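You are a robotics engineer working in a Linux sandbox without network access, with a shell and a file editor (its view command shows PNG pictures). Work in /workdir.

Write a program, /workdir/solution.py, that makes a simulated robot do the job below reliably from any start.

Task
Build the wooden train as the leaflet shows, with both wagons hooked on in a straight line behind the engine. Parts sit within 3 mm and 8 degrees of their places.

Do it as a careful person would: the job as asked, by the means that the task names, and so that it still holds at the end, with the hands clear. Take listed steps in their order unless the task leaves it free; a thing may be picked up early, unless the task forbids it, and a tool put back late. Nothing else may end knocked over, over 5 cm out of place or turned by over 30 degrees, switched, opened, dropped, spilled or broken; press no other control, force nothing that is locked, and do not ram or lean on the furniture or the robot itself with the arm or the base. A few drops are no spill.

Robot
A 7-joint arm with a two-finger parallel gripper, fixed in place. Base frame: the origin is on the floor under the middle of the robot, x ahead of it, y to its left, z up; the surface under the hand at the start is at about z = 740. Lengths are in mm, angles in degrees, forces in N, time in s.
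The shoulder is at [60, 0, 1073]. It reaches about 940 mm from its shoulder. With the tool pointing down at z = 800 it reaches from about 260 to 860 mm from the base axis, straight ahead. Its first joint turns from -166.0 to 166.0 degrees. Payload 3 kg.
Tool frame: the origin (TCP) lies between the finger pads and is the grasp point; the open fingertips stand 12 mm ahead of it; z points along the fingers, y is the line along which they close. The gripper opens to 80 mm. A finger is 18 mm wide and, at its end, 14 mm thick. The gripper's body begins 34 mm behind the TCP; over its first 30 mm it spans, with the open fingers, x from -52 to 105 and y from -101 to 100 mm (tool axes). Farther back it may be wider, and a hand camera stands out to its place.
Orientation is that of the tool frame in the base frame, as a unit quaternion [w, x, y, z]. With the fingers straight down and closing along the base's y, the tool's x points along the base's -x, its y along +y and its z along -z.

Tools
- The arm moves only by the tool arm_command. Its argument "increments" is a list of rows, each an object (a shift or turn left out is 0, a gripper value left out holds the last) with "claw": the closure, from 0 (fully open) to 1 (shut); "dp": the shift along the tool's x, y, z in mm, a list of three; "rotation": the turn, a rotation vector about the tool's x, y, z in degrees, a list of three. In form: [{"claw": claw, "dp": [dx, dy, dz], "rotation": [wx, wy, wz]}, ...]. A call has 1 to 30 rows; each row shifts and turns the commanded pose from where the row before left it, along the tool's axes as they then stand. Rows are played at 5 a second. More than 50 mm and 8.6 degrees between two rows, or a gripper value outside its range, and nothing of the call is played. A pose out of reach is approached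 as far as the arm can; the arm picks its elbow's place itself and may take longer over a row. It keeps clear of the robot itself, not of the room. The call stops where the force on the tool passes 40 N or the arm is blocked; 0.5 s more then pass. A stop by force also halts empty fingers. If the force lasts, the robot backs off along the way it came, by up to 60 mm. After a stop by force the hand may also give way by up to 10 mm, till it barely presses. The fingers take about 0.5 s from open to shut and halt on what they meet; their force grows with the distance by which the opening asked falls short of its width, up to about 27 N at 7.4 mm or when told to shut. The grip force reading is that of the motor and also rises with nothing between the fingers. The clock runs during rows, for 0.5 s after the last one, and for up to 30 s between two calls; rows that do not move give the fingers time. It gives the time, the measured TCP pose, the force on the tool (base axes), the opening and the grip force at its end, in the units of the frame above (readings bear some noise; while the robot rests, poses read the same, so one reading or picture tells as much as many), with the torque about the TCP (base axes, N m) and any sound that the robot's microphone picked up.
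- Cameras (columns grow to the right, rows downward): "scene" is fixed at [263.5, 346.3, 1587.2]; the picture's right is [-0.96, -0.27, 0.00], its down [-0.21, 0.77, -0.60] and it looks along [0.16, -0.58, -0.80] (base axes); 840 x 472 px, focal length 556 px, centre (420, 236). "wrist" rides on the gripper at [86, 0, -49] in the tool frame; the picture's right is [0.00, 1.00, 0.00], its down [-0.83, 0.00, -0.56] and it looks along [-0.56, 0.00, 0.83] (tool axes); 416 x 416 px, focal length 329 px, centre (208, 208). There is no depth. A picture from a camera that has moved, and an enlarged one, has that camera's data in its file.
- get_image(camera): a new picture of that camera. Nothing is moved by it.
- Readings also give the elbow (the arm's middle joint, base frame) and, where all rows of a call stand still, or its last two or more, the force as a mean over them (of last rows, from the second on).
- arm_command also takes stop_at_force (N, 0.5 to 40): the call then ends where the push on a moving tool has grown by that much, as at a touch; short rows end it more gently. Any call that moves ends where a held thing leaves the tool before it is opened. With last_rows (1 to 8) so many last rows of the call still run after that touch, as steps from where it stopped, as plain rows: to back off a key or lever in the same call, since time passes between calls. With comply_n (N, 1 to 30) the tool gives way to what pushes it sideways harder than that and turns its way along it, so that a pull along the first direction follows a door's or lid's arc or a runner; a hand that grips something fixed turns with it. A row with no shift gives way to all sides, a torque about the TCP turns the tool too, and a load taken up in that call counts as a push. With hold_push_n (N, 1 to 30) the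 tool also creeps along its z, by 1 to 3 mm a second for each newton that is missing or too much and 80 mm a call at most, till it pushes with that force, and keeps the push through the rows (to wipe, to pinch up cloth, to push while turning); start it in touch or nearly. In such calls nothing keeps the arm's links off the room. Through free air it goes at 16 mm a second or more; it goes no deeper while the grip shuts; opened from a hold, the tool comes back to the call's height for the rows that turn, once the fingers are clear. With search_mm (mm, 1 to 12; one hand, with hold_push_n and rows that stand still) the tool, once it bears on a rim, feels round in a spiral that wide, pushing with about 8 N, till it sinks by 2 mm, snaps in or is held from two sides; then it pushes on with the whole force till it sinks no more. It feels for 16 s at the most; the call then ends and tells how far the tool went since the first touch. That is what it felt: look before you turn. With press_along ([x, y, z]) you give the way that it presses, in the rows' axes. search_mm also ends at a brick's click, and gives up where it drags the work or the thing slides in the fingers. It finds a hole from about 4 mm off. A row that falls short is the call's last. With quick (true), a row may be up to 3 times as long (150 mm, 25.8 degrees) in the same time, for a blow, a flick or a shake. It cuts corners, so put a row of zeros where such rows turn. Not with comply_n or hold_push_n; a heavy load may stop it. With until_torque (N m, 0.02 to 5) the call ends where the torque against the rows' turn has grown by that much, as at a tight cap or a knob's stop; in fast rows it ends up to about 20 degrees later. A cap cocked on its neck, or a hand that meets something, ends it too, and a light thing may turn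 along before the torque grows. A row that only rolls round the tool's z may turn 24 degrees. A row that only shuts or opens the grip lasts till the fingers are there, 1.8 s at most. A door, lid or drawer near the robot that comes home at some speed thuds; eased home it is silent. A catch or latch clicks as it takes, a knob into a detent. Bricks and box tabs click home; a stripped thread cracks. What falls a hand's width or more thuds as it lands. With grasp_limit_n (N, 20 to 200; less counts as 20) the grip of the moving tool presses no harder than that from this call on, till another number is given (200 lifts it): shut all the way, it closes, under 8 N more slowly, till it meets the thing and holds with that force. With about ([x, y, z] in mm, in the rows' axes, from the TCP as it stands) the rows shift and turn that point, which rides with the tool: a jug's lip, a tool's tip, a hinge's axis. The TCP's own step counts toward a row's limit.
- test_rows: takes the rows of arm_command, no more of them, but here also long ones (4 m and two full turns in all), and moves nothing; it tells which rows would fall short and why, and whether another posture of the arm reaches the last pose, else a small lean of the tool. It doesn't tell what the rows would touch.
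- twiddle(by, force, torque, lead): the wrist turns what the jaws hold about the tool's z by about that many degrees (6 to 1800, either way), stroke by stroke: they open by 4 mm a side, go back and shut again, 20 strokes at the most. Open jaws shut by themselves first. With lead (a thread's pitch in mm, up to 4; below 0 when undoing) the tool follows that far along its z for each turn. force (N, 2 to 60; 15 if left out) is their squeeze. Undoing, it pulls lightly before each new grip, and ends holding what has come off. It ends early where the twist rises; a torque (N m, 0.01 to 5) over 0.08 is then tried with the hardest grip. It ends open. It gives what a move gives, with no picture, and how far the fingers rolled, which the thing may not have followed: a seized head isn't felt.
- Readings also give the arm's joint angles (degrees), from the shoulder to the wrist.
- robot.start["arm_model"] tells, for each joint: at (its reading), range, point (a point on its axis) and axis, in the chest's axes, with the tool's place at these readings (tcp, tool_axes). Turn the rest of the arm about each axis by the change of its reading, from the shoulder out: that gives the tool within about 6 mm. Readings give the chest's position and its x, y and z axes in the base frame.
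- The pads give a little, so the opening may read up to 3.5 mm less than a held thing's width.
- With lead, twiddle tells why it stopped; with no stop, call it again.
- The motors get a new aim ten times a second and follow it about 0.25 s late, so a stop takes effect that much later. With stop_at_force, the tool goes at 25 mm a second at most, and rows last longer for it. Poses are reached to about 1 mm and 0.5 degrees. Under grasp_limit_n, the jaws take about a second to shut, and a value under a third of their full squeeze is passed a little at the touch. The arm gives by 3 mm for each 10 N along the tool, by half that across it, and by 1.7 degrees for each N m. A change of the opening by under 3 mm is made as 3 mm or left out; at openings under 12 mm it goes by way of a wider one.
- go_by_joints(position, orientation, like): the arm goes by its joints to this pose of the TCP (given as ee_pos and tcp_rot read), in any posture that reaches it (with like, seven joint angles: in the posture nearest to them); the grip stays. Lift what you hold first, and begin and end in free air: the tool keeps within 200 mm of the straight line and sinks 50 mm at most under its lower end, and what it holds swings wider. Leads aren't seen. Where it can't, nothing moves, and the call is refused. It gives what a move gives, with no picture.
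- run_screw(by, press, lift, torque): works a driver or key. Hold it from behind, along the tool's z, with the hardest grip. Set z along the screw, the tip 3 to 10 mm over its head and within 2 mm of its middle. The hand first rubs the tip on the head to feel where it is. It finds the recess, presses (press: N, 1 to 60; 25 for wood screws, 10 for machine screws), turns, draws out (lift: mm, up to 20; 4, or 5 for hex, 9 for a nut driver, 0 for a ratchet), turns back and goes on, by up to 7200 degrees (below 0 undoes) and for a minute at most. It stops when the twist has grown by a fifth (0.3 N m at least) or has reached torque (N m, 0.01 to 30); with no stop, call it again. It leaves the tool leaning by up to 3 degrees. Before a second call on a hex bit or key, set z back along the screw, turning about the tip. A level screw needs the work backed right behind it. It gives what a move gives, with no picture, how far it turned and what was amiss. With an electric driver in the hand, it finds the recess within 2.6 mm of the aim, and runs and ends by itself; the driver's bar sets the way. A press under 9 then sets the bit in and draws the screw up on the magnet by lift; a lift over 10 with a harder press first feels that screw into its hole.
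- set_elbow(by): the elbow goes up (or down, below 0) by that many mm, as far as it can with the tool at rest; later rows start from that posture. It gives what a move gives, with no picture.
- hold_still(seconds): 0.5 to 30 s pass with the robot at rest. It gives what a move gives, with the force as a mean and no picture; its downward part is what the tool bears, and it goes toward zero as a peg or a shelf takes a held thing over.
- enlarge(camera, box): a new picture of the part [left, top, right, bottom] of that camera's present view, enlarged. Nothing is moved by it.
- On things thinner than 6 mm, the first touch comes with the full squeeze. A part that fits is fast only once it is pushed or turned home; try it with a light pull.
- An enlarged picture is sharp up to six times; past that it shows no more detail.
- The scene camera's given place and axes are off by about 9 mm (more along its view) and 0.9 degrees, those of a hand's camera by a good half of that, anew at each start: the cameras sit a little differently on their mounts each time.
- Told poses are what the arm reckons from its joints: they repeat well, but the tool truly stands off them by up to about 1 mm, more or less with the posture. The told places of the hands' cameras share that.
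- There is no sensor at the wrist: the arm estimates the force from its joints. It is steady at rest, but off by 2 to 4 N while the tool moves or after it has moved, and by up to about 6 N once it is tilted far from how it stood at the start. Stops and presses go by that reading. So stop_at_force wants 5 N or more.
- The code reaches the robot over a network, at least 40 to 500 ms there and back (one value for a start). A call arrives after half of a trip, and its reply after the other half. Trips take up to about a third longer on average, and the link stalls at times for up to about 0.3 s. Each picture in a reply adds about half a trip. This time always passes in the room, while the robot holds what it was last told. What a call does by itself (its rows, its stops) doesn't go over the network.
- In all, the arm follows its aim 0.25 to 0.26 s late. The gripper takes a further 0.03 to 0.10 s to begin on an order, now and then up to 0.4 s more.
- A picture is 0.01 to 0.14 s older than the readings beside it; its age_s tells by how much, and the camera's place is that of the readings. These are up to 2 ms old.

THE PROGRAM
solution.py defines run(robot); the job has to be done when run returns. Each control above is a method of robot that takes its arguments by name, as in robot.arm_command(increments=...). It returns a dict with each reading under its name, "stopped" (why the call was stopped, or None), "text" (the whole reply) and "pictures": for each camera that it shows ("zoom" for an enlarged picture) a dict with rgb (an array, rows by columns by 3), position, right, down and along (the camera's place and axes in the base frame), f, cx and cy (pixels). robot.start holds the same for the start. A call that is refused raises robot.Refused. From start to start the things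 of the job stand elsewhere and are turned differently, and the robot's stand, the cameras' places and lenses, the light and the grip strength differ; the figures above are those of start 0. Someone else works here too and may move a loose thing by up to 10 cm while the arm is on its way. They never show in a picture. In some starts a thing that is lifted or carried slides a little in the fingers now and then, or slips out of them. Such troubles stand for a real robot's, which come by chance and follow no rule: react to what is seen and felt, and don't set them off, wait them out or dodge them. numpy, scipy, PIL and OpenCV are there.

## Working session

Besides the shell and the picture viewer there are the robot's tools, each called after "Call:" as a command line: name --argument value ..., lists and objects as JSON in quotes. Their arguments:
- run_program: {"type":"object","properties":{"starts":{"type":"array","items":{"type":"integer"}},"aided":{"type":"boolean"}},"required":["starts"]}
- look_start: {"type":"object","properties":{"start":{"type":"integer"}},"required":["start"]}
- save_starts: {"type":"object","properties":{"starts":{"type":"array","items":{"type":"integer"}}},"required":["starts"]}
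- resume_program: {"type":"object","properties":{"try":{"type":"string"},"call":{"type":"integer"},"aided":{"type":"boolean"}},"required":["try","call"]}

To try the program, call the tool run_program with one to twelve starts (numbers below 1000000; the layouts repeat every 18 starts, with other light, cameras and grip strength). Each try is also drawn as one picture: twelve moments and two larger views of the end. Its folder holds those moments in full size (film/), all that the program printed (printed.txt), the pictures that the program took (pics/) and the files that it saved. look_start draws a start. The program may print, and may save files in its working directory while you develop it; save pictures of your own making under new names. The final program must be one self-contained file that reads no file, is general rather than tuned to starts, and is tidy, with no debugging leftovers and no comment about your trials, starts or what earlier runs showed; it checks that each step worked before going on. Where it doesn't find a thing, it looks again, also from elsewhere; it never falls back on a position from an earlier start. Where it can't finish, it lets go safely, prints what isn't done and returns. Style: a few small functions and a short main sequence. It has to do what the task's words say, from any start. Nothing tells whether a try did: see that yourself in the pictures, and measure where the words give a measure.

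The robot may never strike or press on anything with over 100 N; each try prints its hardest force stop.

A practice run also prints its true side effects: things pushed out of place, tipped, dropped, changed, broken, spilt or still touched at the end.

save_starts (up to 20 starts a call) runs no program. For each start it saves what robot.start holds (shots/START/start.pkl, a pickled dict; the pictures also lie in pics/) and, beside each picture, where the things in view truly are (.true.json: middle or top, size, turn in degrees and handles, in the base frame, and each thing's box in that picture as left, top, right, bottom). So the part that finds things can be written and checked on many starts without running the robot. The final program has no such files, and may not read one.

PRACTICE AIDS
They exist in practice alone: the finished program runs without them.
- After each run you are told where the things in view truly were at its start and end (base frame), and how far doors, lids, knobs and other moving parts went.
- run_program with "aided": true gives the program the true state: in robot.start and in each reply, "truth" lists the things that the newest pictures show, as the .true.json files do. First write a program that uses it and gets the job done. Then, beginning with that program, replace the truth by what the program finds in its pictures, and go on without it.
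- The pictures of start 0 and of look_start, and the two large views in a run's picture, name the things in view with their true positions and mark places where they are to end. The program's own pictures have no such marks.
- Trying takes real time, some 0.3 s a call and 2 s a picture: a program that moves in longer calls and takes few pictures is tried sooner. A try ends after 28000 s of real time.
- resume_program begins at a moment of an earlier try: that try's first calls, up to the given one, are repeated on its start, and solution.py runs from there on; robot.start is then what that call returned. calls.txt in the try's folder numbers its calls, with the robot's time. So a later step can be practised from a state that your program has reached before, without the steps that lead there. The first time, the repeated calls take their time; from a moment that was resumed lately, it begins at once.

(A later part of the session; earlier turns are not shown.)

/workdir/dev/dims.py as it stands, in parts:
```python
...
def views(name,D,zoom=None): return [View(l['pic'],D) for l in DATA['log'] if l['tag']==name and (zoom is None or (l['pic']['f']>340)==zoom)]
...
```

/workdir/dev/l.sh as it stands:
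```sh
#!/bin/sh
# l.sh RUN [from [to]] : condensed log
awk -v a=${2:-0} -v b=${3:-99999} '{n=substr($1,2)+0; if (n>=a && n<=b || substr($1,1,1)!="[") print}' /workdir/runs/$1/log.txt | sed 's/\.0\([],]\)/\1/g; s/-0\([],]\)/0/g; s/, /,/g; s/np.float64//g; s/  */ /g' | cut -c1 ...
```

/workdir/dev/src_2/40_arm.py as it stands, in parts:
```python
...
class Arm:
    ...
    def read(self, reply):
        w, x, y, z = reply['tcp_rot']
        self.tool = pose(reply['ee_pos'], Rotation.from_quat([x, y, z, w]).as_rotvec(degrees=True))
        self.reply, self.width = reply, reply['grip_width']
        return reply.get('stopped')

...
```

Call:
run_program --starts '[1,8,9,16]' --aided true

```text
start 1: the program ran to its end; ended at 1260 s after 746 calls; force stops 0; side effects: none; picture: runs/057_start1/film.png
truly, at the start (base frame, mm): toy engine middle [564.0, -131.0, 787.0], turned -80.0 degrees; red boiler block middle [586.0, 196.0, 760.0], turned -171.0 degrees; black chimney middle [445.0, -56.0, 762.0], turned 53.0 degrees; yellow steam dome middle [596.0, -280.0, 757.0], turned 13.0 degrees; yellow cab block middle [678.0, -184.0, 762.0], turned 176.0 degrees; black cab roof middle [396.0, 166.0, 748.0], turned 176.0 degrees; goods wagon middle [677.0, -534.0, 788.0], turned -110.0 degrees; orange long block middle [669.0, -24.0, 751.0], turned -9.0 degrees; white round block middle [415.0, -293.0, 751.0], turned -163.0 degrees; teal long block middle [391.0, 15.0, 751.0], turned -89.0 degrees; yellow round block middle [387.0, -413.0, 751.0], turned 122.0 degrees; green plank middle [348.0, -139.0, 746.0], turned -106.0 degrees; milk wagon middle [453.0, -585.0, 767.0], turned -59.0 degrees; toy milk churn middle [512.0, -421.0,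 763.0], turned -13.0 degrees; toy milk churn middle [347.0, -288.0, 763.0], turned 157.0 degrees; toy milk churn middle [569.0, -458.0, 763.0], turned 34.0 degrees
truly, at the end (base frame, mm): toy engine middle [563.0, -137.0, 787.0], turned -81.0 degrees; red boiler block middle [557.0, -103.0, 790.0], turned 99.0 degrees; black chimney middle [552.0, -87.0, 818.0], turned -48.0 degrees; yellow cab block middle [566.0, -159.0, 792.0], turned 98.0 degrees; black cab roof middle [396.0, 166.0, 748.0], turned 176.0 degrees; goods wagon middle [677.0, -534.0, 788.0], turned -110.0 degrees; orange long block middle [669.0, -24.0, 751.0], turned -9.0 degrees; white round block middle [415.0, -293.0, 751.0], turned -163.0 degrees; teal long block middle [391.0, 15.0, 751.0], turned -89.0 degrees; yellow round block middle [387.0, -413.0, 751.0], turned 122.0 degrees; green plank middle [348.0, -139.0, 746.0], turned -106.0 degrees; milk wagon middle [453.0, -585.0, 767.0], turned -59.0 degrees; toy milk churn middle [512.0, -421.0, 763.0], turned -13.0 degrees; toy milk churn middle [347.0, -288.0, 763.0], turned 157.0 degrees; toy milk churn middle [569.0, -458.0, 763.0], turned 34.0 degrees; orange tail lamp middle [675.0, -335.0, 757.0], turned 140.0 degrees
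chimney {'along': '1+0/2'}
done 3 real 934 cpu 131 ['1:the arm stopped: stopped in row 5: the held thing ', 'dome gone', 'dome gone', '3:cannot find: dome', '3:cannot find: dome', '3:cannot find: dome', '3:cannot find: dome', '3:cannot find: dome']

start 8: the program ran to its end; ended at 1476 s after 876 calls; force stops 1, the hardest at 40 N; side effects: none; picture: runs/057_start8/film.png
truly, at the start (base frame, mm): toy engine middle [510.0, -129.0, 787.0], turned -92.0 degrees; red boiler block middle [398.0, 8.0, 760.0], turned -143.0 degrees; black chimney middle [598.0, 173.0, 762.0], turned -175.0 degrees; yellow steam dome middle [477.0, 67.0, 757.0], turned 82.0 degrees; yellow cab block middle [639.0, -99.0, 762.0], turned 92.0 degrees; black cab roof middle [638.0, 47.0, 748.0], turned 84.0 degrees; goods wagon middle [515.0, -529.0, 788.0], turned -129.0 degrees; orange long block middle [564.0, -265.0, 751.0], turned -141.0 degrees; white round block middle [610.0, -175.0, 751.0], turned 113.0 degrees; teal long block middle [291.0, -218.0, 751.0], turned 32.0 degrees; yellow round block middle [513.0, -357.0, 751.0], turned 35.0 degrees; green plank middle [368.0, -107.0, 746.0], turned 135.0 degrees; milk wagon middle [356.0, -455.0, 767.0], turned -73.0 degrees; toy milk churn middle [394.0, -236.0, 763.0], turned -85.0 degrees; toy milk churn middle [268.0, -507.0, 763.0], turned 61.0 degrees; toy milk churn middle [643.0, -354.0, 763.0], turned 2.0 degrees
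truly, at the end (base frame, mm): toy engine middle [510.0, -127.0, 787.0], turned -92.0 degrees; red boiler block middle [511.0, -94.0, 790.0], turned 89.0 degrees; black chimney middle [509.0, -77.0, 818.0], turned 44.0 degrees; yellow cab block middle [509.0, -149.0, 792.0], turned 87.0 degrees; black cab roof middle [638.0, 47.0, 748.0], turned 84.0 degrees; goods wagon middle [515.0, -529.0, 788.0], turned -129.0 degrees; orange long block middle [564.0, -265.0, 751.0], turned -141.0 degrees; white round block middle [610.0, -176.0, 751.0], turned 113.0 degrees; teal long block middle [291.0, -218.0, 751.0], turned 32.0 degrees; yellow round block middle [513.0, -357.0, 751.0], turned 35.0 degrees; green plank middle [368.0, -107.0, 746.0], turned 135.0 degrees; milk wagon middle [356.0, -455.0, 767.0], turned -73.0 degrees; toy milk churn middle [394.0, -236.0, 763.0], turned -85.0 degrees; toy milk churn middle [268.0, -507.0, 763.0], turned 61.0 degrees; toy milk churn middle [643.0, -354.0, 763.0], turned 2.0 degrees; orange tail lamp middle [317.0, -318.0, 757.0], turned -134.0 degrees
chimney {'along': '4+3/16'}
done 3 real 1234 cpu 210 ['dome gone', 'dome gone', '3:the arm stopped: stopped in row 6: the force on th', 'dome gone', 'dome gone', '3:no clear way for the hand', '3:no clear way for the hand', '3:no clear way for the hand']

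start 9: the program ran to its end; ended at 1058 s after 547 calls; force stops 0; side effects: ft dome is still touched; picture: runs/057_start9/film.png
truly, at the start (base frame, mm): toy engine middle [665.0, -37.0, 787.0], turned -112.0 degrees; red boiler block middle [449.0, 18.0, 760.0], turned -151.0 degrees; black chimney middle [830.0, -59.0, 762.0], turned -171.0 degrees; yellow steam dome middle [610.0, 115.0, 757.0], turned -82.0 degrees; yellow cab block middle [790.0, -115.0, 762.0], turned -77.0 degrees; black cab roof middle [519.0, -88.0, 748.0], turned -85.0 degrees; goods wagon middle [685.0, -471.0, 788.0], turned -92.0 degrees; orange long block middle [478.0, -389.0, 751.0], turned -2.0 degrees; white round block middle [675.0, -193.0, 751.0], turned 177.0 degrees; teal long block middle [784.0, 23.0, 751.0], turned 150.0 degrees; yellow round block middle [515.0, -487.0, 751.0], turned 140.0 degrees; green plank middle [508.0, 123.0, 746.0], turned 19.0 degrees; milk wagon middle [601.0, -513.0, 767.0], turned -96.0 degrees; toy milk churn middle [774.0, -172.0, 763.0], turned -71.0 degrees; toy milk churn middle [442.0, -180.0, 763.0], turned -147.0 degrees; toy milk churn middle [425.0, -481.0, 763.0], turned 5.0 degrees
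truly, at the end (base frame, mm): toy engine middle [666.0, -36.0, 787.0], turned -111.0 degrees; red boiler block middle [678.0, -4.0, 790.0], turned -113.0 degrees; black chimney middle [830.0, -59.0, 762.0], turned -171.0 degrees; yellow steam dome middle [631.0, 80.0, 981.0], turned 163.0 degrees; yellow cab block middle [657.0, -57.0, 792.0], turned -111.0 degrees; black cab roof middle [519.0, -88.0, 748.0], turned -85.0 degrees; goods wagon middle [685.0, -471.0, 788.0], turned -92.0 degrees; orange long block middle [478.0, -389.0, 751.0], turned -2.0 degrees; white round block middle [675.0, -193.0, 751.0], turned 177.0 degrees; teal long block middle [784.0, 23.0, 751.0], turned 150.0 degrees; yellow round block middle [515.0, -487.0, 751.0], turned 140.0 degrees; green plank middle [508.0, 123.0, 746.0], turned 19.0 degrees; milk wagon middle [601.0, -513.0, 767.0], turned -96.0 degrees; toy milk churn middle [543.0, 14.0, 763.0], turned -59.0 degrees; toy milk churn middle [442.0, -180.0, 763.0], turned -147.0 degrees; toy milk churn middle [425.0, -481.0, 763.0], turned 5.0 degrees
dome {'along': '2+0/12'}
done 2 real 898 cpu 150 ['dome gone', '2:the fingers met something on their way down to the', '2:the fingers met something on their way down to the', '2:no clear way for the hand', '2:the fingers met something on their way down to the', '2:the fingers met something on their way down to the', 'dome gone', '2:the dome does not go into its seat']

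start 16: the program ran to its end; ended at 2018 s after 1444 calls; force stops 1, the hardest at 52 N; side effects: ft dome on the floor; picture: runs/057_start16/film.png
truly, at the start (base frame, mm): toy engine middle [460.0, 377.0, 787.0], turned -51.0 degrees; red boiler block middle [502.0, 555.0, 760.0], turned -113.0 degrees; black chimney middle [310.0, 233.0, 762.0], turned -79.0 degrees; yellow steam dome middle [565.0, 227.0, 757.0], turned 144.0 degrees; yellow cab block middle [571.0, 405.0, 762.0], turned 157.0 degrees; black cab roof middle [411.0, 223.0, 748.0], turned 54.0 degrees; goods wagon middle [877.0, 58.0, 788.0], turned -7.0 degrees; orange long block middle [341.0, 312.0, 751.0], turned -20.0 degrees; white round block middle [504.0, 195.0, 751.0], turned 34.0 degrees; teal long block middle [585.0, 144.0, 751.0], turned 87.0 degrees; yellow round block middle [728.0, 301.0, 751.0], turned -173.0 degrees; green plank middle [176.0, 455.0, 746.0], turned 48.0 degrees; milk wagon middle [699.0, -61.0, 767.0], turned -47.0 degrees; toy milk churn middle [685.0, 96.0, 763.0], turned 66.0 degrees; toy milk churn middle [758.0, 201.0, 763.0], turned -28.0 degrees; toy milk churn middle [645.0, -132.0, 763.0], turned -136.0 degrees
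truly, at the end (base frame, mm): toy engine middle [478.0, 350.0, 787.0], turned -53.0 degrees; red boiler block middle [459.0, 376.0, 790.0], turned -53.0 degrees; black chimney middle [310.0, 233.0, 762.0], turned -79.0 degrees; yellow cab block middle [492.0, 331.0, 792.0], turned 128.0 degrees; black cab roof middle [411.0, 223.0, 748.0], turned 54.0 degrees; goods wagon middle [877.0, 58.0, 788.0], turned -7.0 degrees; orange long block middle [341.0, 312.0, 751.0], turned -20.0 degrees; white round block middle [504.0, 195.0, 751.0], turned 34.0 degrees; teal long block middle [585.0, 144.0, 751.0], turned 87.0 degrees; yellow round block middle [728.0, 301.0, 751.0], turned -173.0 degrees; green plank middle [176.0, 455.0, 746.0], turned 48.0 degrees; milk wagon middle [699.0, -61.0, 767.0], turned -47.0 degrees; toy milk churn middle [685.0, 96.0, 763.0], turned 66.0 degrees; toy milk churn middle [758.0, 201.0, 763.0], turned -28.0 degrees; toy milk churn middle [645.0, -132.0, 763.0], turned -136.0 degrees; orange tail lamp middle [664.0, 230.0, 757.0], turned 2.0 degrees
dome {'along': '2+1/36'}
done 2 real 1751 cpu 251 ['dome gone', 'dome gone', '2:the dome does not go into its seat', '2:not in', '2:not in', '3:the engine is not where it was', 'dome gone', 'dome gone']
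```

```bash
cd /workdir && for s in 1 8 9 16; do echo == $s; grep -E "EXP|TROUBLE|ASTRAY|DRAG|PARK" runs/057_start$s/log.txt | grep -v "along.* OK" | cut -c1-170 | uniq -f2 | head -24; done; for s in 8 9 16; do grep -E "EXP.* along" runs/057_start$s/log.txt | sed 's/.*off//; s/w .* tilt/ t/' | tr '\n' ';' | sed 's/dome True//g; s/, /,/g'; echo; done
```

```text
== 1
[64 t113] TROUBLE the arm stopped: stopped in row 5: the held thing left the tool; the commanded pose is now the measured one v27 [0.91] [0.99]
[126 t227] ASTRAY dome False
[164 t297] MOVE 2 dome PARK cost 104 grip [-3.0, -1.0, 17.0] 34.86026664562799 from [-41.0, 739.0, 754.0, 27.0, 0.0, 0.0] to [23.0, 505.0, 754.0, -75.0, 0.0, -0.0]
[254 t467] ASTRAY dome False
[336 t603] TROUBLE cannot find: dome v141 [0.26, 0.21] [0.0, 0.0]
[418 t734] TROUBLE cannot find: dome v180 [0.27, 0.26] [0.0, 0.0]
[500 t866] TROUBLE cannot find: dome v219 [0.3, 0.26] [0.0, 0.0]
[582 t996] TROUBLE cannot find: dome v258 [0.35, 0.39] [0.0, 0.0]
[664 t1128] TROUBLE cannot find: dome v297 [0.31, 0.28] [0.0, 0.0]
[746 t1259] TROUBLE cannot find: dome v336 [0.3, 0.37] [0.0, 0.0]
== 8
[52 t98] MOVE 1 cab PARK cost 23 grip [0.0, 0.0, 36.0] 36 from [-10.0, 588.0, 776.0, 13.0, -12.0, -3.0] to [-5.0, 581.0, 776.0, 90.0, -0.0, -12.0]
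[134 t237] EXP rolled 10.6
[218 t350] ASTRAY dome False
[257 t426] MOVE 2 dome PARK cost 48 grip [-4.0, 0.0, 21.0] 22 from [-60.0, 709.0, 755.0, -57.0, 0.0, -0.0] to [-64.0, 418.0, 755.0, 93.0, -0.0, 0.0]
[322 t547] EXP rolled -2.6
[348 t586] ASTRAY dome False
[361 t626] MOVE 2 dome DRAG cost 21 grip [-23.0, 0.0, 26.0] 0 from [-13.0, 352.0, 774.0, -20.0, 0.0, -0.0] to [-6.0, 370.0, 774.0, -27.0, 0.0, -0.0]
[368 t640] TROUBLE the arm stopped: stopped in row 6: the force on the tool passed its limit at 40 N (the readings are from after the stop); the commanded pose is now the
[383 t674] MOVE 2 dome PARK cost 133 grip [-3.0, 1.0, 18.0] 26.454740410711487 from [-13.0, 350.0, 754.0, 39.0, 0.0, 0.0] to [10.0, 437.0, 754.0, -30.0, 0.0, -0.0]
[401 t718] MOVE 2 dome PARK cost 81 grip [-6.0, 0.0, 27.0] 22 from [10.0, 446.0, 757.0, 179.0, -24.0, 1.0] to [4.0, 357.0, 767.0, 45.0, -43.0, -42.0]
[491 t866] ASTRAY dome False
[505 t914] MOVE 2 dome PARK cost 149 grip [-5.0, 1.0, 17.0] 34.86026664562799 from [-13.0, 558.0, 756.0, -28.0, -18.0, 9.0] to [15.0, 585.0, 756.0, 75.0, -5.0, -19.0]
[587 t1076] EXP rolled -8.2
[690 t1212] ASTRAY dome False
[721 t1263] TROUBLE no clear way for the hand v283 [0.5, 0.5] [0.0, 0.0]
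[752 t1307] TROUBLE no clear way for the hand v298 [0.54, 0.51] [0.0, 0.0]
[783 t1350] TROUBLE no clear way for the hand v313 [0.43, 0.43] [0.0, 0.0]
[814 t1392] TROUBLE no clear way for the hand v328 [0.5, 0.5] [0.0, 0.0]
[845 t1434] TROUBLE no clear way for the hand v343 [0.46, 0.46] [0.0, 0.0]
[876 t1476] TROUBLE no clear way for the hand v358 [0.45, 0.45] [0.0, 0.0]
== 9
[258 t403] EXP dome along off [0.3, 0.1, -1.4, -0.2, -0.0] w 20.5 [] tilt 90 POP dome False
[266 t421] ASTRAY dome False
[282 t470] MOVE 2 churn PARK cost 0 grip [0.0, 0.0, 27.0] 26 from [-14.0, 735.0, 767.0, -48.0, 0.0, -0.0] to [2.0, 483.0, 767.0, -45.0, 0.0, -0.0]
[305 t510] MOVE 2 dome PARK cost 174 grip [-5.0, -1.0, 18.0] 26.454740410711487 from [-12.0, 811.0, 756.0, -3.0, 20.0, -1.0] to [-40.0, 462.0, 756.0, 122.0, -11.0, 17.0]
[312 t534] TROUBLE the fingers met something on their way down to the dome v121 [0.94] [0.98]
[319 t548] MOVE 2 dome PARK cost 180 grip [-5.0, -1.0, 18.0] 26.454740410711487 from [-12.0, 811.0, 756.0, -3.0, 20.0, -1.0] to [-40.0, 462.0, 756.0, 122.0, -11.0, 17.0]
[325 t574] TROUBLE the fingers met something on their way down to the dome v125 [0.95] [0.98]
[332 t588] MOVE 2 dome PARK cost 192 grip [-6.0, 1.0, 18.0] 33.344863728670916 from [-12.0, 809.0, 757.0, 207.0, 37.0, 19.0] to [-3.0, 365.0, 757.0, -27.0, -37.0, 19.0]
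[333 t601] TROUBLE no clear way for the hand v127 [1.0, 1.0] [0.97, 0.97]
[338 t615] MOVE 2 dome PARK cost 190 grip [-5.0, -1.0, 18.0] 26.454740410711487 from [-12.0, 810.0, 756.0, -3.0, 20.0, -1.0] to [-40.0, 462.0, 756.0, 122.0, -11.0, 17.0]
[344 t642] TROUBLE the fingers met something on their way down to the dome v131 [0.93] [0.98]
[351 t655] MOVE 2 dome PARK cost 195 grip [-5.0, -1.0, 18.0] 26.454740410711487 from [-12.0, 811.0, 756.0, -4.0, 20.0, -1.0] to [-40.0, 462.0, 756.0, 122.0, -11.0, 17.0]
[357 t682] TROUBLE the fingers met something on their way down to the dome v135 [0.92] [0.98]
[364 t696] MOVE 2 dome PARK cost 157 grip [-5.0, 1.0, 18.0] 33.34486372867091 from [-12.0, 809.0, 756.0, 26.0, 18.0, 9.0] to [-17.0, 376.0, 756.0, 153.0, -18.0, 9.0]
[385 t743] MOVE 2 dome PARK cost 79 grip [-6.0, 0.0, 31.0] 22 from [-19.0, 378.0, 757.0, 96.0, -3.0, 24.0] to [1.0, 363.0, 771.0, 89.0, -1.0, -63.0]
[442 t832] EXP dome along off [-0.4, 1.0, -0.8, 0.3, -0.1] w 20.5 [] tilt 90 POP dome False
[449 t851] ASTRAY dome False
[515 t977] TROUBLE the dome does not go into its seat v199 [] [0.93, 0.81]
[523 t995] TROUBLE no place to put the dome down v202 [0.84, 0.83] [0.0, 0.0]
[529 t1011] TROUBLE no place to put the dome down v205 [0.81, 0.78] [0.0, 0.0]
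[535 t1026] TROUBLE no place to put the dome down v208 [0.83, 0.73] [0.0, 0.0]
[541 t1042] TROUBLE no place to put the dome down v211 [0.89, 0.71] [0.0, 0.0]
[547 t1057] TROUBLE no place to put the dome down v214 [0.85, 0.7] [0.0, 0.0]
== 16
[203 t265] EXP dome along off [0.0, -0.5, -2.1, -0.2, 0.0] w 20.4 [] tilt 90 POP dome False
[211 t284] ASTRAY dome False
[225 t320] MOVE 2 dome PARK cost 79 grip [-4.0, 0.0, 21.0] 22 from [29.0, 364.0, 755.0, 78.0, 0.0, 0.0] to [9.0, 417.0, 755.0, -43.0, 0.0, -0.0]
[272 t403] ASTRAY dome False
[286 t440] MOVE 2 dome PARK cost 77 grip [-2.0, 0.0, 16.0] 22 from [45.0, 705.0, 759.0, 8.0, -7.0, -1.0] to [10.0, 402.0, 759.0, -89.0, -0.0, 7.0]
[304 t475] MOVE 2 dome PARK cost 84 grip [-5.0, 0.0, 16.0] 22 from [10.0, 403.0, 760.0, -87.0, -3.0, 55.0] to [10.0, 414.0, 756.0, -43.0, 4.0, -4.0]
[356 t543] TROUBLE the dome does not go into its seat v139 [] [0.89, 0.81]
[475 t700] TROUBLE not in v184 [0.91] [0.64, 0.62]
[529 t771] EXP rolled -3.0
[548 t792] TROUBLE not in v212 [0.95] [0.63, 0.62]
[1030 t1326] EXP dome along off [1.2, 0.3, -0.3, -0.0, -0.2] w 20.8 [] tilt 90 POP dome False
[1037 t1338] TROUBLE the engine is not where it was v397 [0.18, 0.14] [0.46, 0.18]
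[1057 t1393] ASTRAY dome False
[1071 t1432] MOVE 2 dome PARK cost 111 grip [-3.0, 0.0, 18.0] 30.68843430349616 from [39.0, 741.0, 754.0, -3.0, 0.0, -0.0] to [10.0, 415.0, 754.0, 182.0, -0.0, -0.0]
[1119 t1526] ASTRAY dome False
[1201 t1654] TROUBLE cannot find: dome v468 [0.28, 0.29] [0.0, 0.0]
[1282 t1776] TROUBLE cannot find: dome v507 [0.32, 0.33] [0.0, 0.0]
[1363 t1897] TROUBLE cannot find: dome v546 [0.26, 0.3] [0.0, 0.0]
[1444 t2018] TROUBLE cannot find: dome v585 [0.26, 0.28] [0.0, 0.0]
 [0.1,0.2,-1.4,-0.1,0.4]  t 8 OK ; [0.8,0.7,-0.1,-0.2,-0.0]  t 8 OK ; [0.1,0.6,-0.2,-0.2,0.2]  t 8 OK ; [0.1,0.5,-0.5,-0.2,0.1]  t 8 OK ; [0.5,-0.1,0.1,0.1,-0.0]  t 8 OK dome False; [-0.1,-0.2,-0.2,0.1,0.1]  t 8 OK ; [-0.2,0.3,-1.3,0.4,0.2]  t 8 OK dome False; [0.1,0.4,-0.8,0.0,0.2]  t 8 OK ; [0.1,0.0,0.3,-0.1,-0.3]  t 3 OK dome False; [0.6,0.3,-0.5,-0.5,0.1]  t 3 OK ; [0.4,0.1,-0.3,-0.1,-0.1]  t 8 OK ; [0.2,0.2,-0.1,0.1,0.2]  t 8 OK ; [0.1,0.5,0.1,-0.2,-0.2]  t 8 OK ; [0.2,0.4,0.4,0.1,-0.1]  t 8 OK ; [0.2,0.0,0.1,0.1,-0.2]  t 8 OK ; [0.4,0.3,0.2,0.1,0.0]  t 8 OK dome False;
 [-0.4,0.1,0.5,-0.1,0.1]  t 8 OK ; [0.1,0.2,-0.9,0.3,-0.0]  t 8 OK ; [-0.1,0.1,-1.2,-0.2,0.0]  t 8 OK ; [-0.2,0.3,-1.5,-0.1,-0.2]  t 7 OK ; [-0.2,-0.5,-2.4,-0.3,-0.0]  t 8 OK ; [0.0,0.1,-0.2,0.0,0.1]  t 8 OK ; [-0.0,0.3,-0.9,0.2,-0.1]  t 8 OK ; [0.2,-0.1,-2.3,-0.1,0.1]  t 8 OK ; [0.3,0.9,-0.8,0.0,0.2]  t 8 OK ; [0.3,0.1,-1.4,-0.2,-0.0]  t 90 POP dome False; [-0.0,0.2,-0.3,-0.1,-0.1]  t 6 OK ; [-0.4,1.0,-0.8,0.3,-0.1]  t 90 POP dome False;
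 [-1.3,-0.0,-0.0,-0.1,-0.1]  t 8 OK ; [0.2,0.1,-0.3,-0.1,-0.1]  t 8 OK ; [0.4,0.2,-2.1,0.1,-0.1]  t 8 OK ; [-0.1,0.2,-1.7,0.1,-0.0]  t 8 OK ; [0.2,0.5,0.4,-0.0,0.1]  t 8 OK ; [0.6,0.4,-0.8,0.3,0.1]  t 8 OK ; [0.0,-0.5,-2.1,-0.2,0.0]  t 90 POP dome False; [0.2,-0.2,0.0,0.1,0.1]  t 5 OK ; [0.2,0.2,-0.2,0.2,-0.2]  t 5 OK ; [-0.2,0.4,-0.7,0.2,-0.0]  t 5 OK ; [0.4,0.2,0.7,-0.2,0.0]  t 8 OK ; [0.3,0.8,-0.2,0.2,-0.1]  t 5 OK ; [0.0,-1.5,-0.3,-6.3,-0.1]  t 8 OK ; [0.3,-0.4,-0.7,-0.0,0.1]  t 8 OK ; [-0.1,0.0,-1.2,-0.3,-0.1]  t 7 OK ; [0.2,-0.2,-1.4,0.2,0.0]  t 7 OK ; [0.1,-0.2,-1.4,-0.1,0.1]  t 8 OK ; [0.4,-0.1,-1.4,0.0,-0.1]  t 8 OK ; [0.1,0.2,-0.6,-0.0,-0.0]  t 8 OK ; [-0.0,-0.1,-0.8,0.0,0.2]  t 8 OK ; [0.6,-0.1,-1.4,0.2,-0.0]  t 8 OK ; [-0.2,0.5,-0.5,-0.2,-0.0]  t 8 OK ; [0.3,0.2,-1.2,0.2,-0.1]  t 8 OK ; [0.5,-0.1,-0.8,0.1,-0.2]  t 8 OK ; [-0.0,-0.1,-0.8,0.1,-0.1]  t 8 OK ; [0.3,0.2,-1.2,0.3,-0.1]  t 8 OK ; [-0.3,0.1,-0.4,0.0,-0.2]  t 8 OK ; [0.5,-0.0,-0.2,-0.2,-0.1]  t 8 OK ; [0.6,0.3,-0.5,-0.1,0.1]  t 8 OK ; [-0.2,0.5,-1.2,0.2,-0.0]  t 8 OK ; [0.5,-0.0,-0.1,-0.3,0.0]  t 6 OK ; [-0.0,0.1,-0.7,0.1,0.1]  t 6 OK ; [0.2,0.0,-0.3,-0.2,0.1]  t 5 OK ; [0.3,0.1,-0.6,0.0,0.2]  t 5 OK ; [0.3,-0.3,-0.2,-0.2,0.0]  t 8 OK ; [1.2,0.3,-0.3,-0.0,-0.2]  t 90 POP dome False;
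```

```bash
cd /workdir && for d in runs/0[1-5]*; do [ -f $d/printed.txt ] && grep -q "^done" $d/printed.txt && echo "$(basename $d) $(grep '^done' $d/printed.txt | cut -c1-210)"; done | tail -50; python3 - <<'E'
import pickle
S=pickle.load(open('/workdir/runs/057_start8/views.pkl','rb'))
for t in S[60]['truth']:
    if 'dome' in t['name'] or 'boiler' in t['name'] or 'chimney' in t['name']: print(t)
E
```

```text
010_start9 done 1 real 78 cpu 17
011_start9 done 3 real 329 cpu 24 ['2:the roof is not where it was', '3:the dome is not in the fingers as it was', '3:the dome is not in the fingers as it was', '3:the dome is not in the fingers as it was', '3:the dome is
012_start1 done 5 real 316 cpu 40 ['3:the arm stopped: stopped in row 3: the force on th', '5:the engine is not where it was', '5:the engine is not where it was', '5:the engine is not where it was', '5:the engine is not w
012_start9 done 11 real 493 cpu 43 ['2:the arm stopped: stopped in row 3: the force on th', '11:the goods wagon is not where it was', '11:the goods wagon is not where it was', '11:the goods wagon is not where it was', '11
016_start1 done 4 real 430 cpu 44 ['1:the arm stopped: stopped in row 5: the held thing ', '4:the chimney is not in its seat', '4:cannot find: chimney', '4:cannot find: chimney', '4:cannot find: chimney']
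016_start2 done 0 real 44 cpu 5 []
016_start3 done 4 real 296 cpu 30 ['2:the roof is not where it was', '4:the dome is not in its seat', '4:no way to move the dome', '4:no way to move the dome', '4:no way to move the dome']
016_start9 done 4 real 518 cpu 44 ['4:the dome is not in its seat', '4:cannot find: dome', '4:cannot find: dome', '4:cannot find: dome', '4:cannot find: dome']
053_start13 done 14 real 770 cpu 51 ['0:the boiler is not where it was', '2:the arm stopped: stopped in row 4: the held thing ', '5:the churn is not where it was', '10:something is in the way', '14:the churn is not where i
053_start14 done 3 real 421 cpu 42 ['3:not in its seat: dome', '3:no clear way for the hand', '3:no clear way for the hand', '3:no clear way for the hand', '3:no clear way for the hand', '3:no clear way for the hand']
053_start15 done 4 real 238 cpu 24 ['4:the engine is not where it was']
053_start8 done 16 real 968 cpu 76 ['1:something is in the way', '4:not in its seat: chimney', '5:the engine is not where it was', '16:the engine is not where it was', '16:the engine is not where it was', '16:the engine i
054_start1 done 9 real 1103 cpu 137 ['dome gone', '4:the dome is not where it was', '5:the engine is not where it was', '5:cannot find: engine', '5:cannot find: engine', '6:the arm stopped: stopped in row 5: the held thin
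054_start16 done 16 real 700 cpu 77 ['4:the engine is not where it was', '5:the engine is not where it was', '10:the plank is not where it was']
054_start17 done 3 real 931 cpu 95 ['4:the engine is not where it was', 'dome gone', 'chimney gone', 'dome gone', '3:no way to move the plank', '3:no way to move the plank', '3:no way to move the plank', '3:no way to move 
054_start9 done 3 real 843 cpu 63 ['dome gone', '3:the fingers missed the dome', '3:the dome is not where it was', '3:the dome is not where it was', '3:the dome is not where it was', '3:the dome is not where it was']
055_start1 done 3 real 831 cpu 167 ['2:the roof is not where it was', '3:not in', '3:no clear way for the hand', '3:the dome is not where it was', '3:not in', 'dome gone', '3:no clear way for the hand', '3:no clear way fo
055_start16 done 4 real 500 cpu 60 ['4:the dome is not where it was', '4:the dome is not where it was', '4:the dome is not where it was', '4:the dome is not where it was', '4:the dome is not where it was', '4:the dome is n
055_start8 done 4 real 426 cpu 55 ['dome perched', '4:the dome is not where it was', 'dome perched', '4:the dome is not where it was', 'dome perched', '4:the dome is not where it was', 'dome perched', '4:the dome is not w
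055_start9 done 3 real 545 cpu 172 ['dome gone', '3:no clear way for the hand', '3:no clear way for the hand', '3:no clear way for the hand', '3:no clear way for the hand', '3:no clear way for the hand', '3:no clear way f
056_start1 done 3 real 543 cpu 80 ['3:not in', 'chimney gone', '3:no way to move the chimney', '3:no way to move the chimney', '3:no way to move the chimney', '3:no way to move the chimney', '3:no way to move the chimney'
056_start16 done 3 real 562 cpu 79 ['3:the fingers missed the dome', '3:the fingers missed the dome', '3:the fingers missed the dome', '3:the fingers missed the dome', '3:the fingers missed the dome', '3:the fingers missed
056_start8 done 3 real 594 cpu 78 ['0:the boiler is not where it was', '3:not in', 'chimney gone', '3:no way to move the chimney', '3:no way to move the chimney', '3:no way to move the chimney', '3:no way to move the chim
056_start9 done 3 real 552 cpu 70 ['3:the fingers missed the dome', '3:the fingers missed the dome', '3:the fingers missed the dome', '3:the fingers missed the dome', '3:the fingers missed the dome', '3:the fingers missed
057_start1 done 3 real 934 cpu 131 ['1:the arm stopped: stopped in row 5: the held thing ', 'dome gone', 'dome gone', '3:cannot find: dome', '3:cannot find: dome', '3:cannot find: dome', '3:cannot find: dome', '3:cannot f
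057_start16 done 2 real 1751 cpu 251 ['dome gone', 'dome gone', '2:the dome does not go into its seat', '2:not in', '2:not in', '3:the engine is not where it was', 'dome gone', 'dome gone']
057_start8 done 3 real 1234 cpu 210 ['dome gone', 'dome gone', '3:the arm stopped: stopped in row 6: the force on th', 'dome gone', 'dome gone', '3:no clear way for the hand', '3:no clear way for the hand', '3:no clear wa
057_start9 done 2 real 898 cpu 150 ['dome gone', '2:the fingers met something on their way down to the', '2:the fingers met something on their way down to the', '2:no clear way for the hand', '2:the fingers met something 
{'name': 'red boiler block', 'centre': [512.0, -100.0, 790.0], 'size': [70.0, 44.0, 40.0], 'yaw': 88.0, 'tilt': 0, 'foot_top_z': [770.0, 810.0]}
{'name': 'black chimney', 'centre': [512.0, -83.0, 818.0], 'size': [24.0, 24.0, 45.0], 'yaw': 73.0, 'tilt': 1, 'foot_top_z': [796.0, 841.0]}
{'name': 'yellow steam dome', 'centre': [510.0, -117.0, 813.0], 'size': [22.0, 22.0, 34.0], 'yaw': 13.0, 'tilt': 8, 'foot_top_z': [794.0, 831.0]}
```

```bash
cd /workdir && python3 - <<'E'
import pickle,re
for run in ('057_start8','057_start1'):
    S=pickle.load(open(f'/workdir/runs/{run}/views.pkl','rb')); log=open(f'/workdir/runs/{run}/log.txt').read().split('\n')
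    prev=None
    for e in S:
        if not e['truth']: continue
        d=[t for t in e['truth'] if 'dome' in t['name']]; en=[t for t in e['truth'] if 'engine' in t['name']]
        st=bool(d) and abs(d[0]['centre'][2]-813)<3 and d[0]['tilt']<12
        if prev and prev[0] and not st and e['held']!='dome':
            print(run,'dome left between calls',prev[1],e['call'],d and (d[0]['centre'],d[0]['tilt']),'was',prev[2])
            for l in log:
                m=re.match(r'\[(\d+) ',l)
                if m and prev[1]-1<=int(m[1])<=e['call']+1: print('     ',re.sub(r'\.0([\],])',r'\1',l).replace(', ',',')[:150])
        prev=(st,e['call'],d and d[0]['tilt'])
E
```

```text
057_start8 dome left between calls 205 207 ([427.0, -570.0, 772.0], 134) was 8
      [204 t324]   close [9.7,-0.1,64.3,-0.1,-0,-0.2] err [-0.1,-1,0.4,0,-0.1,-0.1]
      [205 t324]   hold v81 [0,0.1,-0,0.1,0.1,-0]  sup 0.82/0.82 n 1 sh 0.84 w 22.7
      [205 t324]   locate engine v[80,81] [0.2,-0.1,-0.2,-0,-0.1,0.1] sup/ov [(0.65,0.83),(0.32,0.79)] sh 1.00
      [206 t324] SOUND heard: thud,thud,thud
      [206 t327]   descend 24 TOUCH 4.0 fix [0.2,-0.1,0.2,0.1,-0,-0.1] err [-0.3,-0.3,-4,-0.1,0,-0] F [-0.9,1,3.6]
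      [207 t327]   hold v82 [0,-0.1,-0,-0.1,0.1,-0]  sup 0.80/0.80 n 1 sh 0.70 w 22.7
      [208 t329]   jaws 37 36.5 0.0
057_start8 dome left between calls 336 338 ([420.0, -101.0, 755.0], 99) was 8
      [335 t564]   close [-9.9,0.7,64,0,0.1,0.6] err [0.3,-0.4,0.2,0,-0.1,-0.1]
      [336 t564]   hold v133 [-0.1,-0,0.1,-0,-0,-0]  sup 0.84/0.84 n 1 sh 0.82 w 22.7
      [336 t564]   locate engine v[132,133] [0,0.1,0.4,0.1,-0,0.1] sup/ov [(0.57,0.86),(0.32,0.83)] sh 1.00
      [337 t567]   descend 24 TOUCH 2.3 fix [0.3,0.1,-0.4,0,-0.1,-0.1] err [0.1,-0.1,-2.4,0,0,0.2] F [-2.5,-1.1,2.5]
      [338 t567]   hold v134 [0.1,0.1,0.3,0.1,-0.3,0]  sup 0.79/0.79 n 1 sh 0.63 w 22.7
      [339 t569]   jaws 37 36.7 0.1
057_start8 dome left between calls 479 481 ([532.0, -120.0, 816.0], 62) was 8
      [478 t846]   close [9.8,0,64.7,-0,-0.1,-0.4] err [-0.1,-0.2,0,0.2,0,0.2]
      [479 t846]   hold v188 [0,0,-0,0,-0,-0.1]  sup 0.82/0.82 n 1 sh 0.84 w 22.7
      [479 t846]   locate engine v[187,188] [0.2,0.1,-0.1,-0,-0.1,0] sup/ov [(0.6,0.82),(0.28,0.78)] sh 1.00
      [480 t849]   descend 24 TOUCH 3.7 fix [-0.2,0,0.2,0.1,0.1,-0.1] err [-0.6,0.4,-3.7,0,-0.1,0.1] F [-3.2,0.5,2.4]
      [481 t849]   hold v189 [-0.1,-0.5,0.4,-0.3,0.1,-0.1]  sup 0.71/0.71 n 1 sh 0.70 w 22.7
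      [482 t851]   jaws 37 36.5 0.1
057_start8 dome left between calls 677 679 ([438.0, -533.0, 763.0], 36) was 8
      [676 t1186]   close [9.6,-0.5,64.3,-0,-0,-0.1] err [-0.1,-0,-0,-0.2,-0,-0.2]
      [677 t1186]   hold v263 [0,0,0,0,-0,0]  sup 0.78/0.78 n 1 sh 0.84 w 22.7
      [677 t1186]   locate engine v[262,263] [0.1,-0.1,-0.2,-0.1,-0,0.2] sup/ov [(0.61,0.82),(0.26,0.78)] sh 1.00
      [678 t1186] SOUND heard: thud
      [678 t1189]   descend 24 TOUCH 4.3 fix [0.1,-0.1,0.1,0,0.1,-0.2] err [-0.8,-0.2,-4.1,-0.2,-0.1,-0] F [-4.6,-0.7,1]
      [679 t1189]   hold v264 [-0,-0.4,-0,-0.3,0,-0.1]  sup 0.75/0.75 n 1 sh 0.70 w 22.7
      [680 t1189] SOUND heard: thud,thud,thud
      [680 t1191]   jaws 37 36.5 0.1
057_start1 dome left between calls 116 119 ([615.0, -488.0, 751.0], 90) was 0
      [115 t208]   descend 24 TOUCH 4.9 fix [-0,0,-0.2,0.1,-0.1,-0.1] err [-0.4,-0.8,-4.9,-0,0.2,-0.3] F [-0.7,-0.7,0.2]
      [116 t208]   hold v46 [0,-0.6,0.3,-0,-0,-0]  hidden
      [116 t208]   lowered True dome [-0,0.1,0.6,0.1,0.3,0.3]
      [117 t209]   jaws 35 35.0 0.1
      [118 t211]   move [-0.1,-0.1,-69,-0,0,-0] err [-0.3,0.5,-0.1,-0,0.2,-0.3] F [-0.7,-0.3,0] 
      [119 t211]   locate engine v[47] [0.2,-1.7,0.5,-0,0,0.5] sup/ov [(0.71,0.84),(0.29,0.75)] sh 0.96
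057_start1 dome left between calls 241 243 ([690.0, -398.0, 791.0], 76) was 8
      [240 t442]   close [24.1,-1.9,69.7,-0.1,-0.2,-0.5] err [0.1,0.4,-0.1,0.1,-0,0.3]
      [241 t442]   hold v97 [0,-0.1,0,-0.1,0,0.1]  sup 0.79/0.79 n 1 sh 0.82 w 22.6
      [241 t442]   locate engine v[96,97] [-0,0,0.1,0,-0.1,0.1] sup/ov [(0.72,0.83),(0.36,0.8)] sh 1.00
      [242 t446]   descend 24 TOUCH 3.7 fix [-0.1,-0.2,0,0.1,0.1,-0.1] err [0.7,1,-3.6,0,-0.2,0.3] F [-1.2,-0.2,-0.3]
      [243 t446]   hold v98 [0,-0.1,0.4,-0.2,0.1,0.2]  sup 0.81/0.81 n 1 sh 0.69 w 22.6
      [244 t447]   jaws 37 36.6 0.1
```

```bash
cd /workdir; dev/l.sh 057_start8 361 384 | grep -v "travel\|find"; dev/l.sh 057_start8 710 722; dev/l.sh 057_start9 305 313;  dev/l.sh 057_start9 331 334; dev/l.sh 057_start9 495 524 | grep -v travel
```

```text
[361 t626] MOVE 2 dome DRAG cost 21 grip [-23,0,26] 0 from [-13,352,774,-20,0,0 to [-6,370,774,-27,0,0
[362 t630] jaws 0 0.0 20.8
[364 t634] locate dome v[145] [-0.4,0.8,-0.1,1,0 0 sup/ov [(1,0.97)] sh 1.00
[365 t636] close [0.4,-0.1,54.6,0 0 1] err [0.3,0.6,-0.6,0.2,0.2,0
[366 t636] locate dome v[145,146] [-0.1,0,0 -0.1,0,0] sup/ov [(1,0.99)] sh 1.00
[367 t638] descend 17.0 TOUCH 4.5 fix [0.1,0 -0.1,0,0,-0.1] err [0.3,0.6,-4.4,0.3,0,0.1] F [-1.5,0.2,2.5]
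[367 t638] LOST dome
[368 t638] STOPPED arm_command stopped in row 6: the force on the tool passed its limit at 40 N (the readings are from after the stop); the commanded pose is now the meas
[368 t640] TROUBLE the arm stopped: stopped in row 6: the force on the tool passed its limit at 40 N (the readings are from after the stop); the commanded pose is now the
[369 t642] move [0,0,-89.8,0 0,0 err [-0.4,1.1,-2.6,0.1,0 0.2] F [-1.5,-0.3,-0.1] 
[370 t644] jaws 80 80.1 0.1
[383 t674] parking dome 133 [473.8,70.3,751.1,-7.6,89.8,7.6]
[383 t674] MOVE 2 dome PARK cost 133 grip [-3,1,18] 26.454740410711487 from [-13,350,754,39,0,0] to [10,437,754,-30,0,0
[384 t693] jaws 39.45474041071149 40.0 0.0
[721 t1263] find dome 15 [(0.92,320,-951,751,126,1),(0.79,317,-951,760,-56,2),(0.77,296,-919,760,124,2)]
[721 t1263] TROUBLE no clear way for the hand v283 [0.5,0.5] [0,0]
[722 t1268] jaws 80 80.1 0.1
[305 t510] locate churn v[119] [0.1,-0.3,0.6,0,0 1.2] sup/ov [(0.81,0.98)] sh 1.00
[305 t510] parking dome 174 [423.3,-285.7,751.1,96.3,46.8,-96.3]
[305 t510] MOVE 2 dome PARK cost 174 grip [-5,-1,18] 26.454740410711487 from [-12,811,756,-3,20,-1] to [-40,462,756,122,-11,17]
[306 t523] jaws 39.45474041071149 38.9 0.0
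[308 t528] travel [-12,811,841,-3,20,-1] err [-0.2,0.1,0.1,0 -0.1,0 j [-11.5,55.6,-0.6,73.5,-1,30.8,3.6]
[309 t528] locate dome v[120] [-0.3,0,0.7,0.4,0 0] sup/ov [(1,0.99)] sh 1.00
[310 t530] close [19.2,0.4,51.2,0.1,0,0.4] err [-0.4,0.2,-0.5,0.1,0.1,0]
[311 t530] locate dome v[120,121] [0.3,-0.1,-0.2,0,0,0] sup/ov [(0.94,0.98)] sh 1.00
[312 t534] descend 29.8 TOUCH 6.9 fix [-0.1,0 0.4,0,0 0] err [-2.9,0.2,-6.4,-0.1,0,0] F [-2.4,3.9,2.3]
[312 t534] TROUBLE the fingers met something on their way down to the dome v121 [0.94] [0.98]
[313 t536] move [-34.6,0,-95.1,0 0 0] err [0.9,-0.2,0.6,0.1,0.1,0] F [-3.1,5.2,-1.1] 
[331 t588] travel [-11,792,993,139,23,-20] err [0.1,0.3,0.1,0.1,-0.1,0 j [-14.7,39.2,8.9,79.8,-37.7,44.6,-113.4]
[332 t588] parking dome 192 [423.3,-0.7,751.1,69.4,69.2,-69.4]
[332 t588] MOVE 2 dome PARK cost 192 grip [-6,1,18] 33.344863728670916 from [-12,809,757,207,37,19] to [-3,365,757,-27,-37,19]
[333 t601] jaws 46.344863728670916 45.9 0.2
[333 t601] TROUBLE no clear way for the hand v127 [1,1] [0.97,0.97]
[334 t603] jaws 80 79.9 0.1
[495 t947] move [31.8,0,-31.8,0,0,0 err [0.2,0.1,0.2,0,0,0.1] F [3.2,3.2,-0.7] 
[496 t947] hold v190 [0.9,0.6,-0.1,-0.1,-0.1,0 sup 0.83/0.83 n 1 sh 0.84 w 20.5
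[498 t954] hold v191 [0 0 0,0 0,0] SLID [3.1,0.3,0.1,-0.2,-1.6,-0.2] sup 0.89/0.69 n 28 sh 0.83 w 20.5
[498 t954] locate engine v[191] [1.3,-0.2,0.5,0 0.1,-0.7] sup/ov [(0.79,0.9),(0.8,0.89)] sh 0.29
[499 t957] close [47.4,0.5,43.8,0.2,1.4,0.4] err [-0.3,0.4,0.3,0 -0.1,-0.2]
[500 t957] hold v192 [0 0 0 0 0.1,-0.1] sup 0.87/0.87 n 1 sh 0.69 w 20.5
[500 t957] locate engine v[191,192] [-1.1,0.3,-0.6,0.1,0,0.6] sup/ov [(0.73,0.92),(0.64,0.91)] sh 0.55
[501 t960] descend 24 TOUCH 18.3 fix [-0.3,-0.6,1.1,-0.5,-0.1,-0.5] err [-12.9,-0.4,-12.9,0.1,0,0 F [-1,1.8,3.1]
[502 t960] hold v193 [0 0 0 0 0.1,-0.1] hidden
[502 t960] lowered False dome [0.9,-0.7,14.1,-0.1,-0.1,-0.2]
[503 t962] move [-17.2,0.1,-18.1,0,0 0] err [0.4,-0.3,0.1,0.1,-0.1,0.1] F [1.1,2.4,-1.1] 
[504 t962] hold v194 [0 0.1,0 0,0.1,-0.1] sup 0.86/0.86 n 1 sh 0.82 w 20.5
[504 t962] locate engine v[194] [0.2,0.2,-0.1,-0.1,0.1,-0.1] sup/ov [(0.79,0.9),(0.77,0.91)] sh 0.55
[505 t964] close [13.7,-0.5,13.7,0.1,-0.1,0.1] err [0.1,0 0.5,0 0.1,-0.1]
[506 t964] hold v195 [0 0.1,0,0.1,0.1,-0.1] sup 0.84/0.84 n 1 sh 0.67 w 20.5
[506 t964] locate engine v[194,195] [-0.4,-0.1,0 -0.1,-0.1,-0.1] sup/ov [(0.77,0.93),(0.75,0.93)] sh 0.57
[507 t967] descend 24 TOUCH 18.3 fix [-0.3,-0.1,0.3,0,0 0.2] err [-12.3,0.3,-13.3,0 0.1,-0.2] F [0.8,3.1,2.8]
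[508 t967] hold v196 [0 0.1,0,0.1,0.1,-0.1] hidden
[508 t967] lowered False dome [0.5,-0.6,14.1,-0.3,0.1,0.1]
[509 t970] move [-17.4,0.2,-18.1,0,0,0 err [0,0.7,-0.2,0 0.1,-0.2] F [0.9,2.4,0.9] 
[510 t970] hold v197 [0 0.1,0.1,0,0.1,-0.1] sup 0.90/0.90 n 1 sh 0.82 w 20.5
[510 t970] locate engine v[197] [-0.5,0.4,0.3,0.2,0.1,-0.1] sup/ov [(0.76,0.9),(0.75,0.91)] sh 0.56
[511 t972] close [13,-0.3,14.1,0.2,0 -0.1] err [-0.4,0.3,0.8,-0.2,0.1,-0.1]
[512 t972] hold v198 [0 0.1,0,0.1,0.1,-0.1] sup 0.90/0.90 n 1 sh 0.68 w 20.5
[512 t972] locate engine v[197,198] [0 -0.2,-0.2,-0.1,0 -0.1] sup/ov [(0.74,0.93),(0.72,0.93)] sh 0.55
[513 t975] descend 24 TOUCH 17.7 fix [0,0.1,0.1,0.1,0 0.1] err [-12.6,0.1,-12.6,-0.1,0.1,-0.1] F [-1.3,2.4,3.6]
[514 t975] hold v199 [0 0.1,0,0.1,0.1,-0.1] hidden
[514 t975] lowered False dome [1.1,-0.4,13.8,-0.1,0.1,0.2]
[515 t977] move [-17.5,0.1,-18.3,0 0,0] err [-0.8,0.1,-0.3,-0.2,0.2,-0.2] F [-0.7,2.7,0] 
[515 t977] TROUBLE the dome does not go into its seat v199 [] [0.93,0.81]
[516 t978] move [-24.6,0.2,-25.7,0 0,0] err [-0.2,0.3,0.6,-0.1,0.2,-0.1] F [-0.3,2.6,1] 
[519 t985] hold v200 [-0.4,0.2,0.1,0.2,0.2,-0.1] sup 0.95/0.95 n 1 sh 0.82 w 20.5
[521 t989] hold v201 [-0.5,0.3,0.2,0.3,0.2,-0.1] sup 0.83/0.83 n 1 sh 0.82 w 20.5
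[523 t995] hold v202 [-0.1,0.2,0.1,0.2,0.1,-0.1] sup 0.97/0.97 n 1 sh 0.82 w 20.5
[523 t995] TROUBLE no place to put the dome down v202 [0.84,0.83] [0,0]
```

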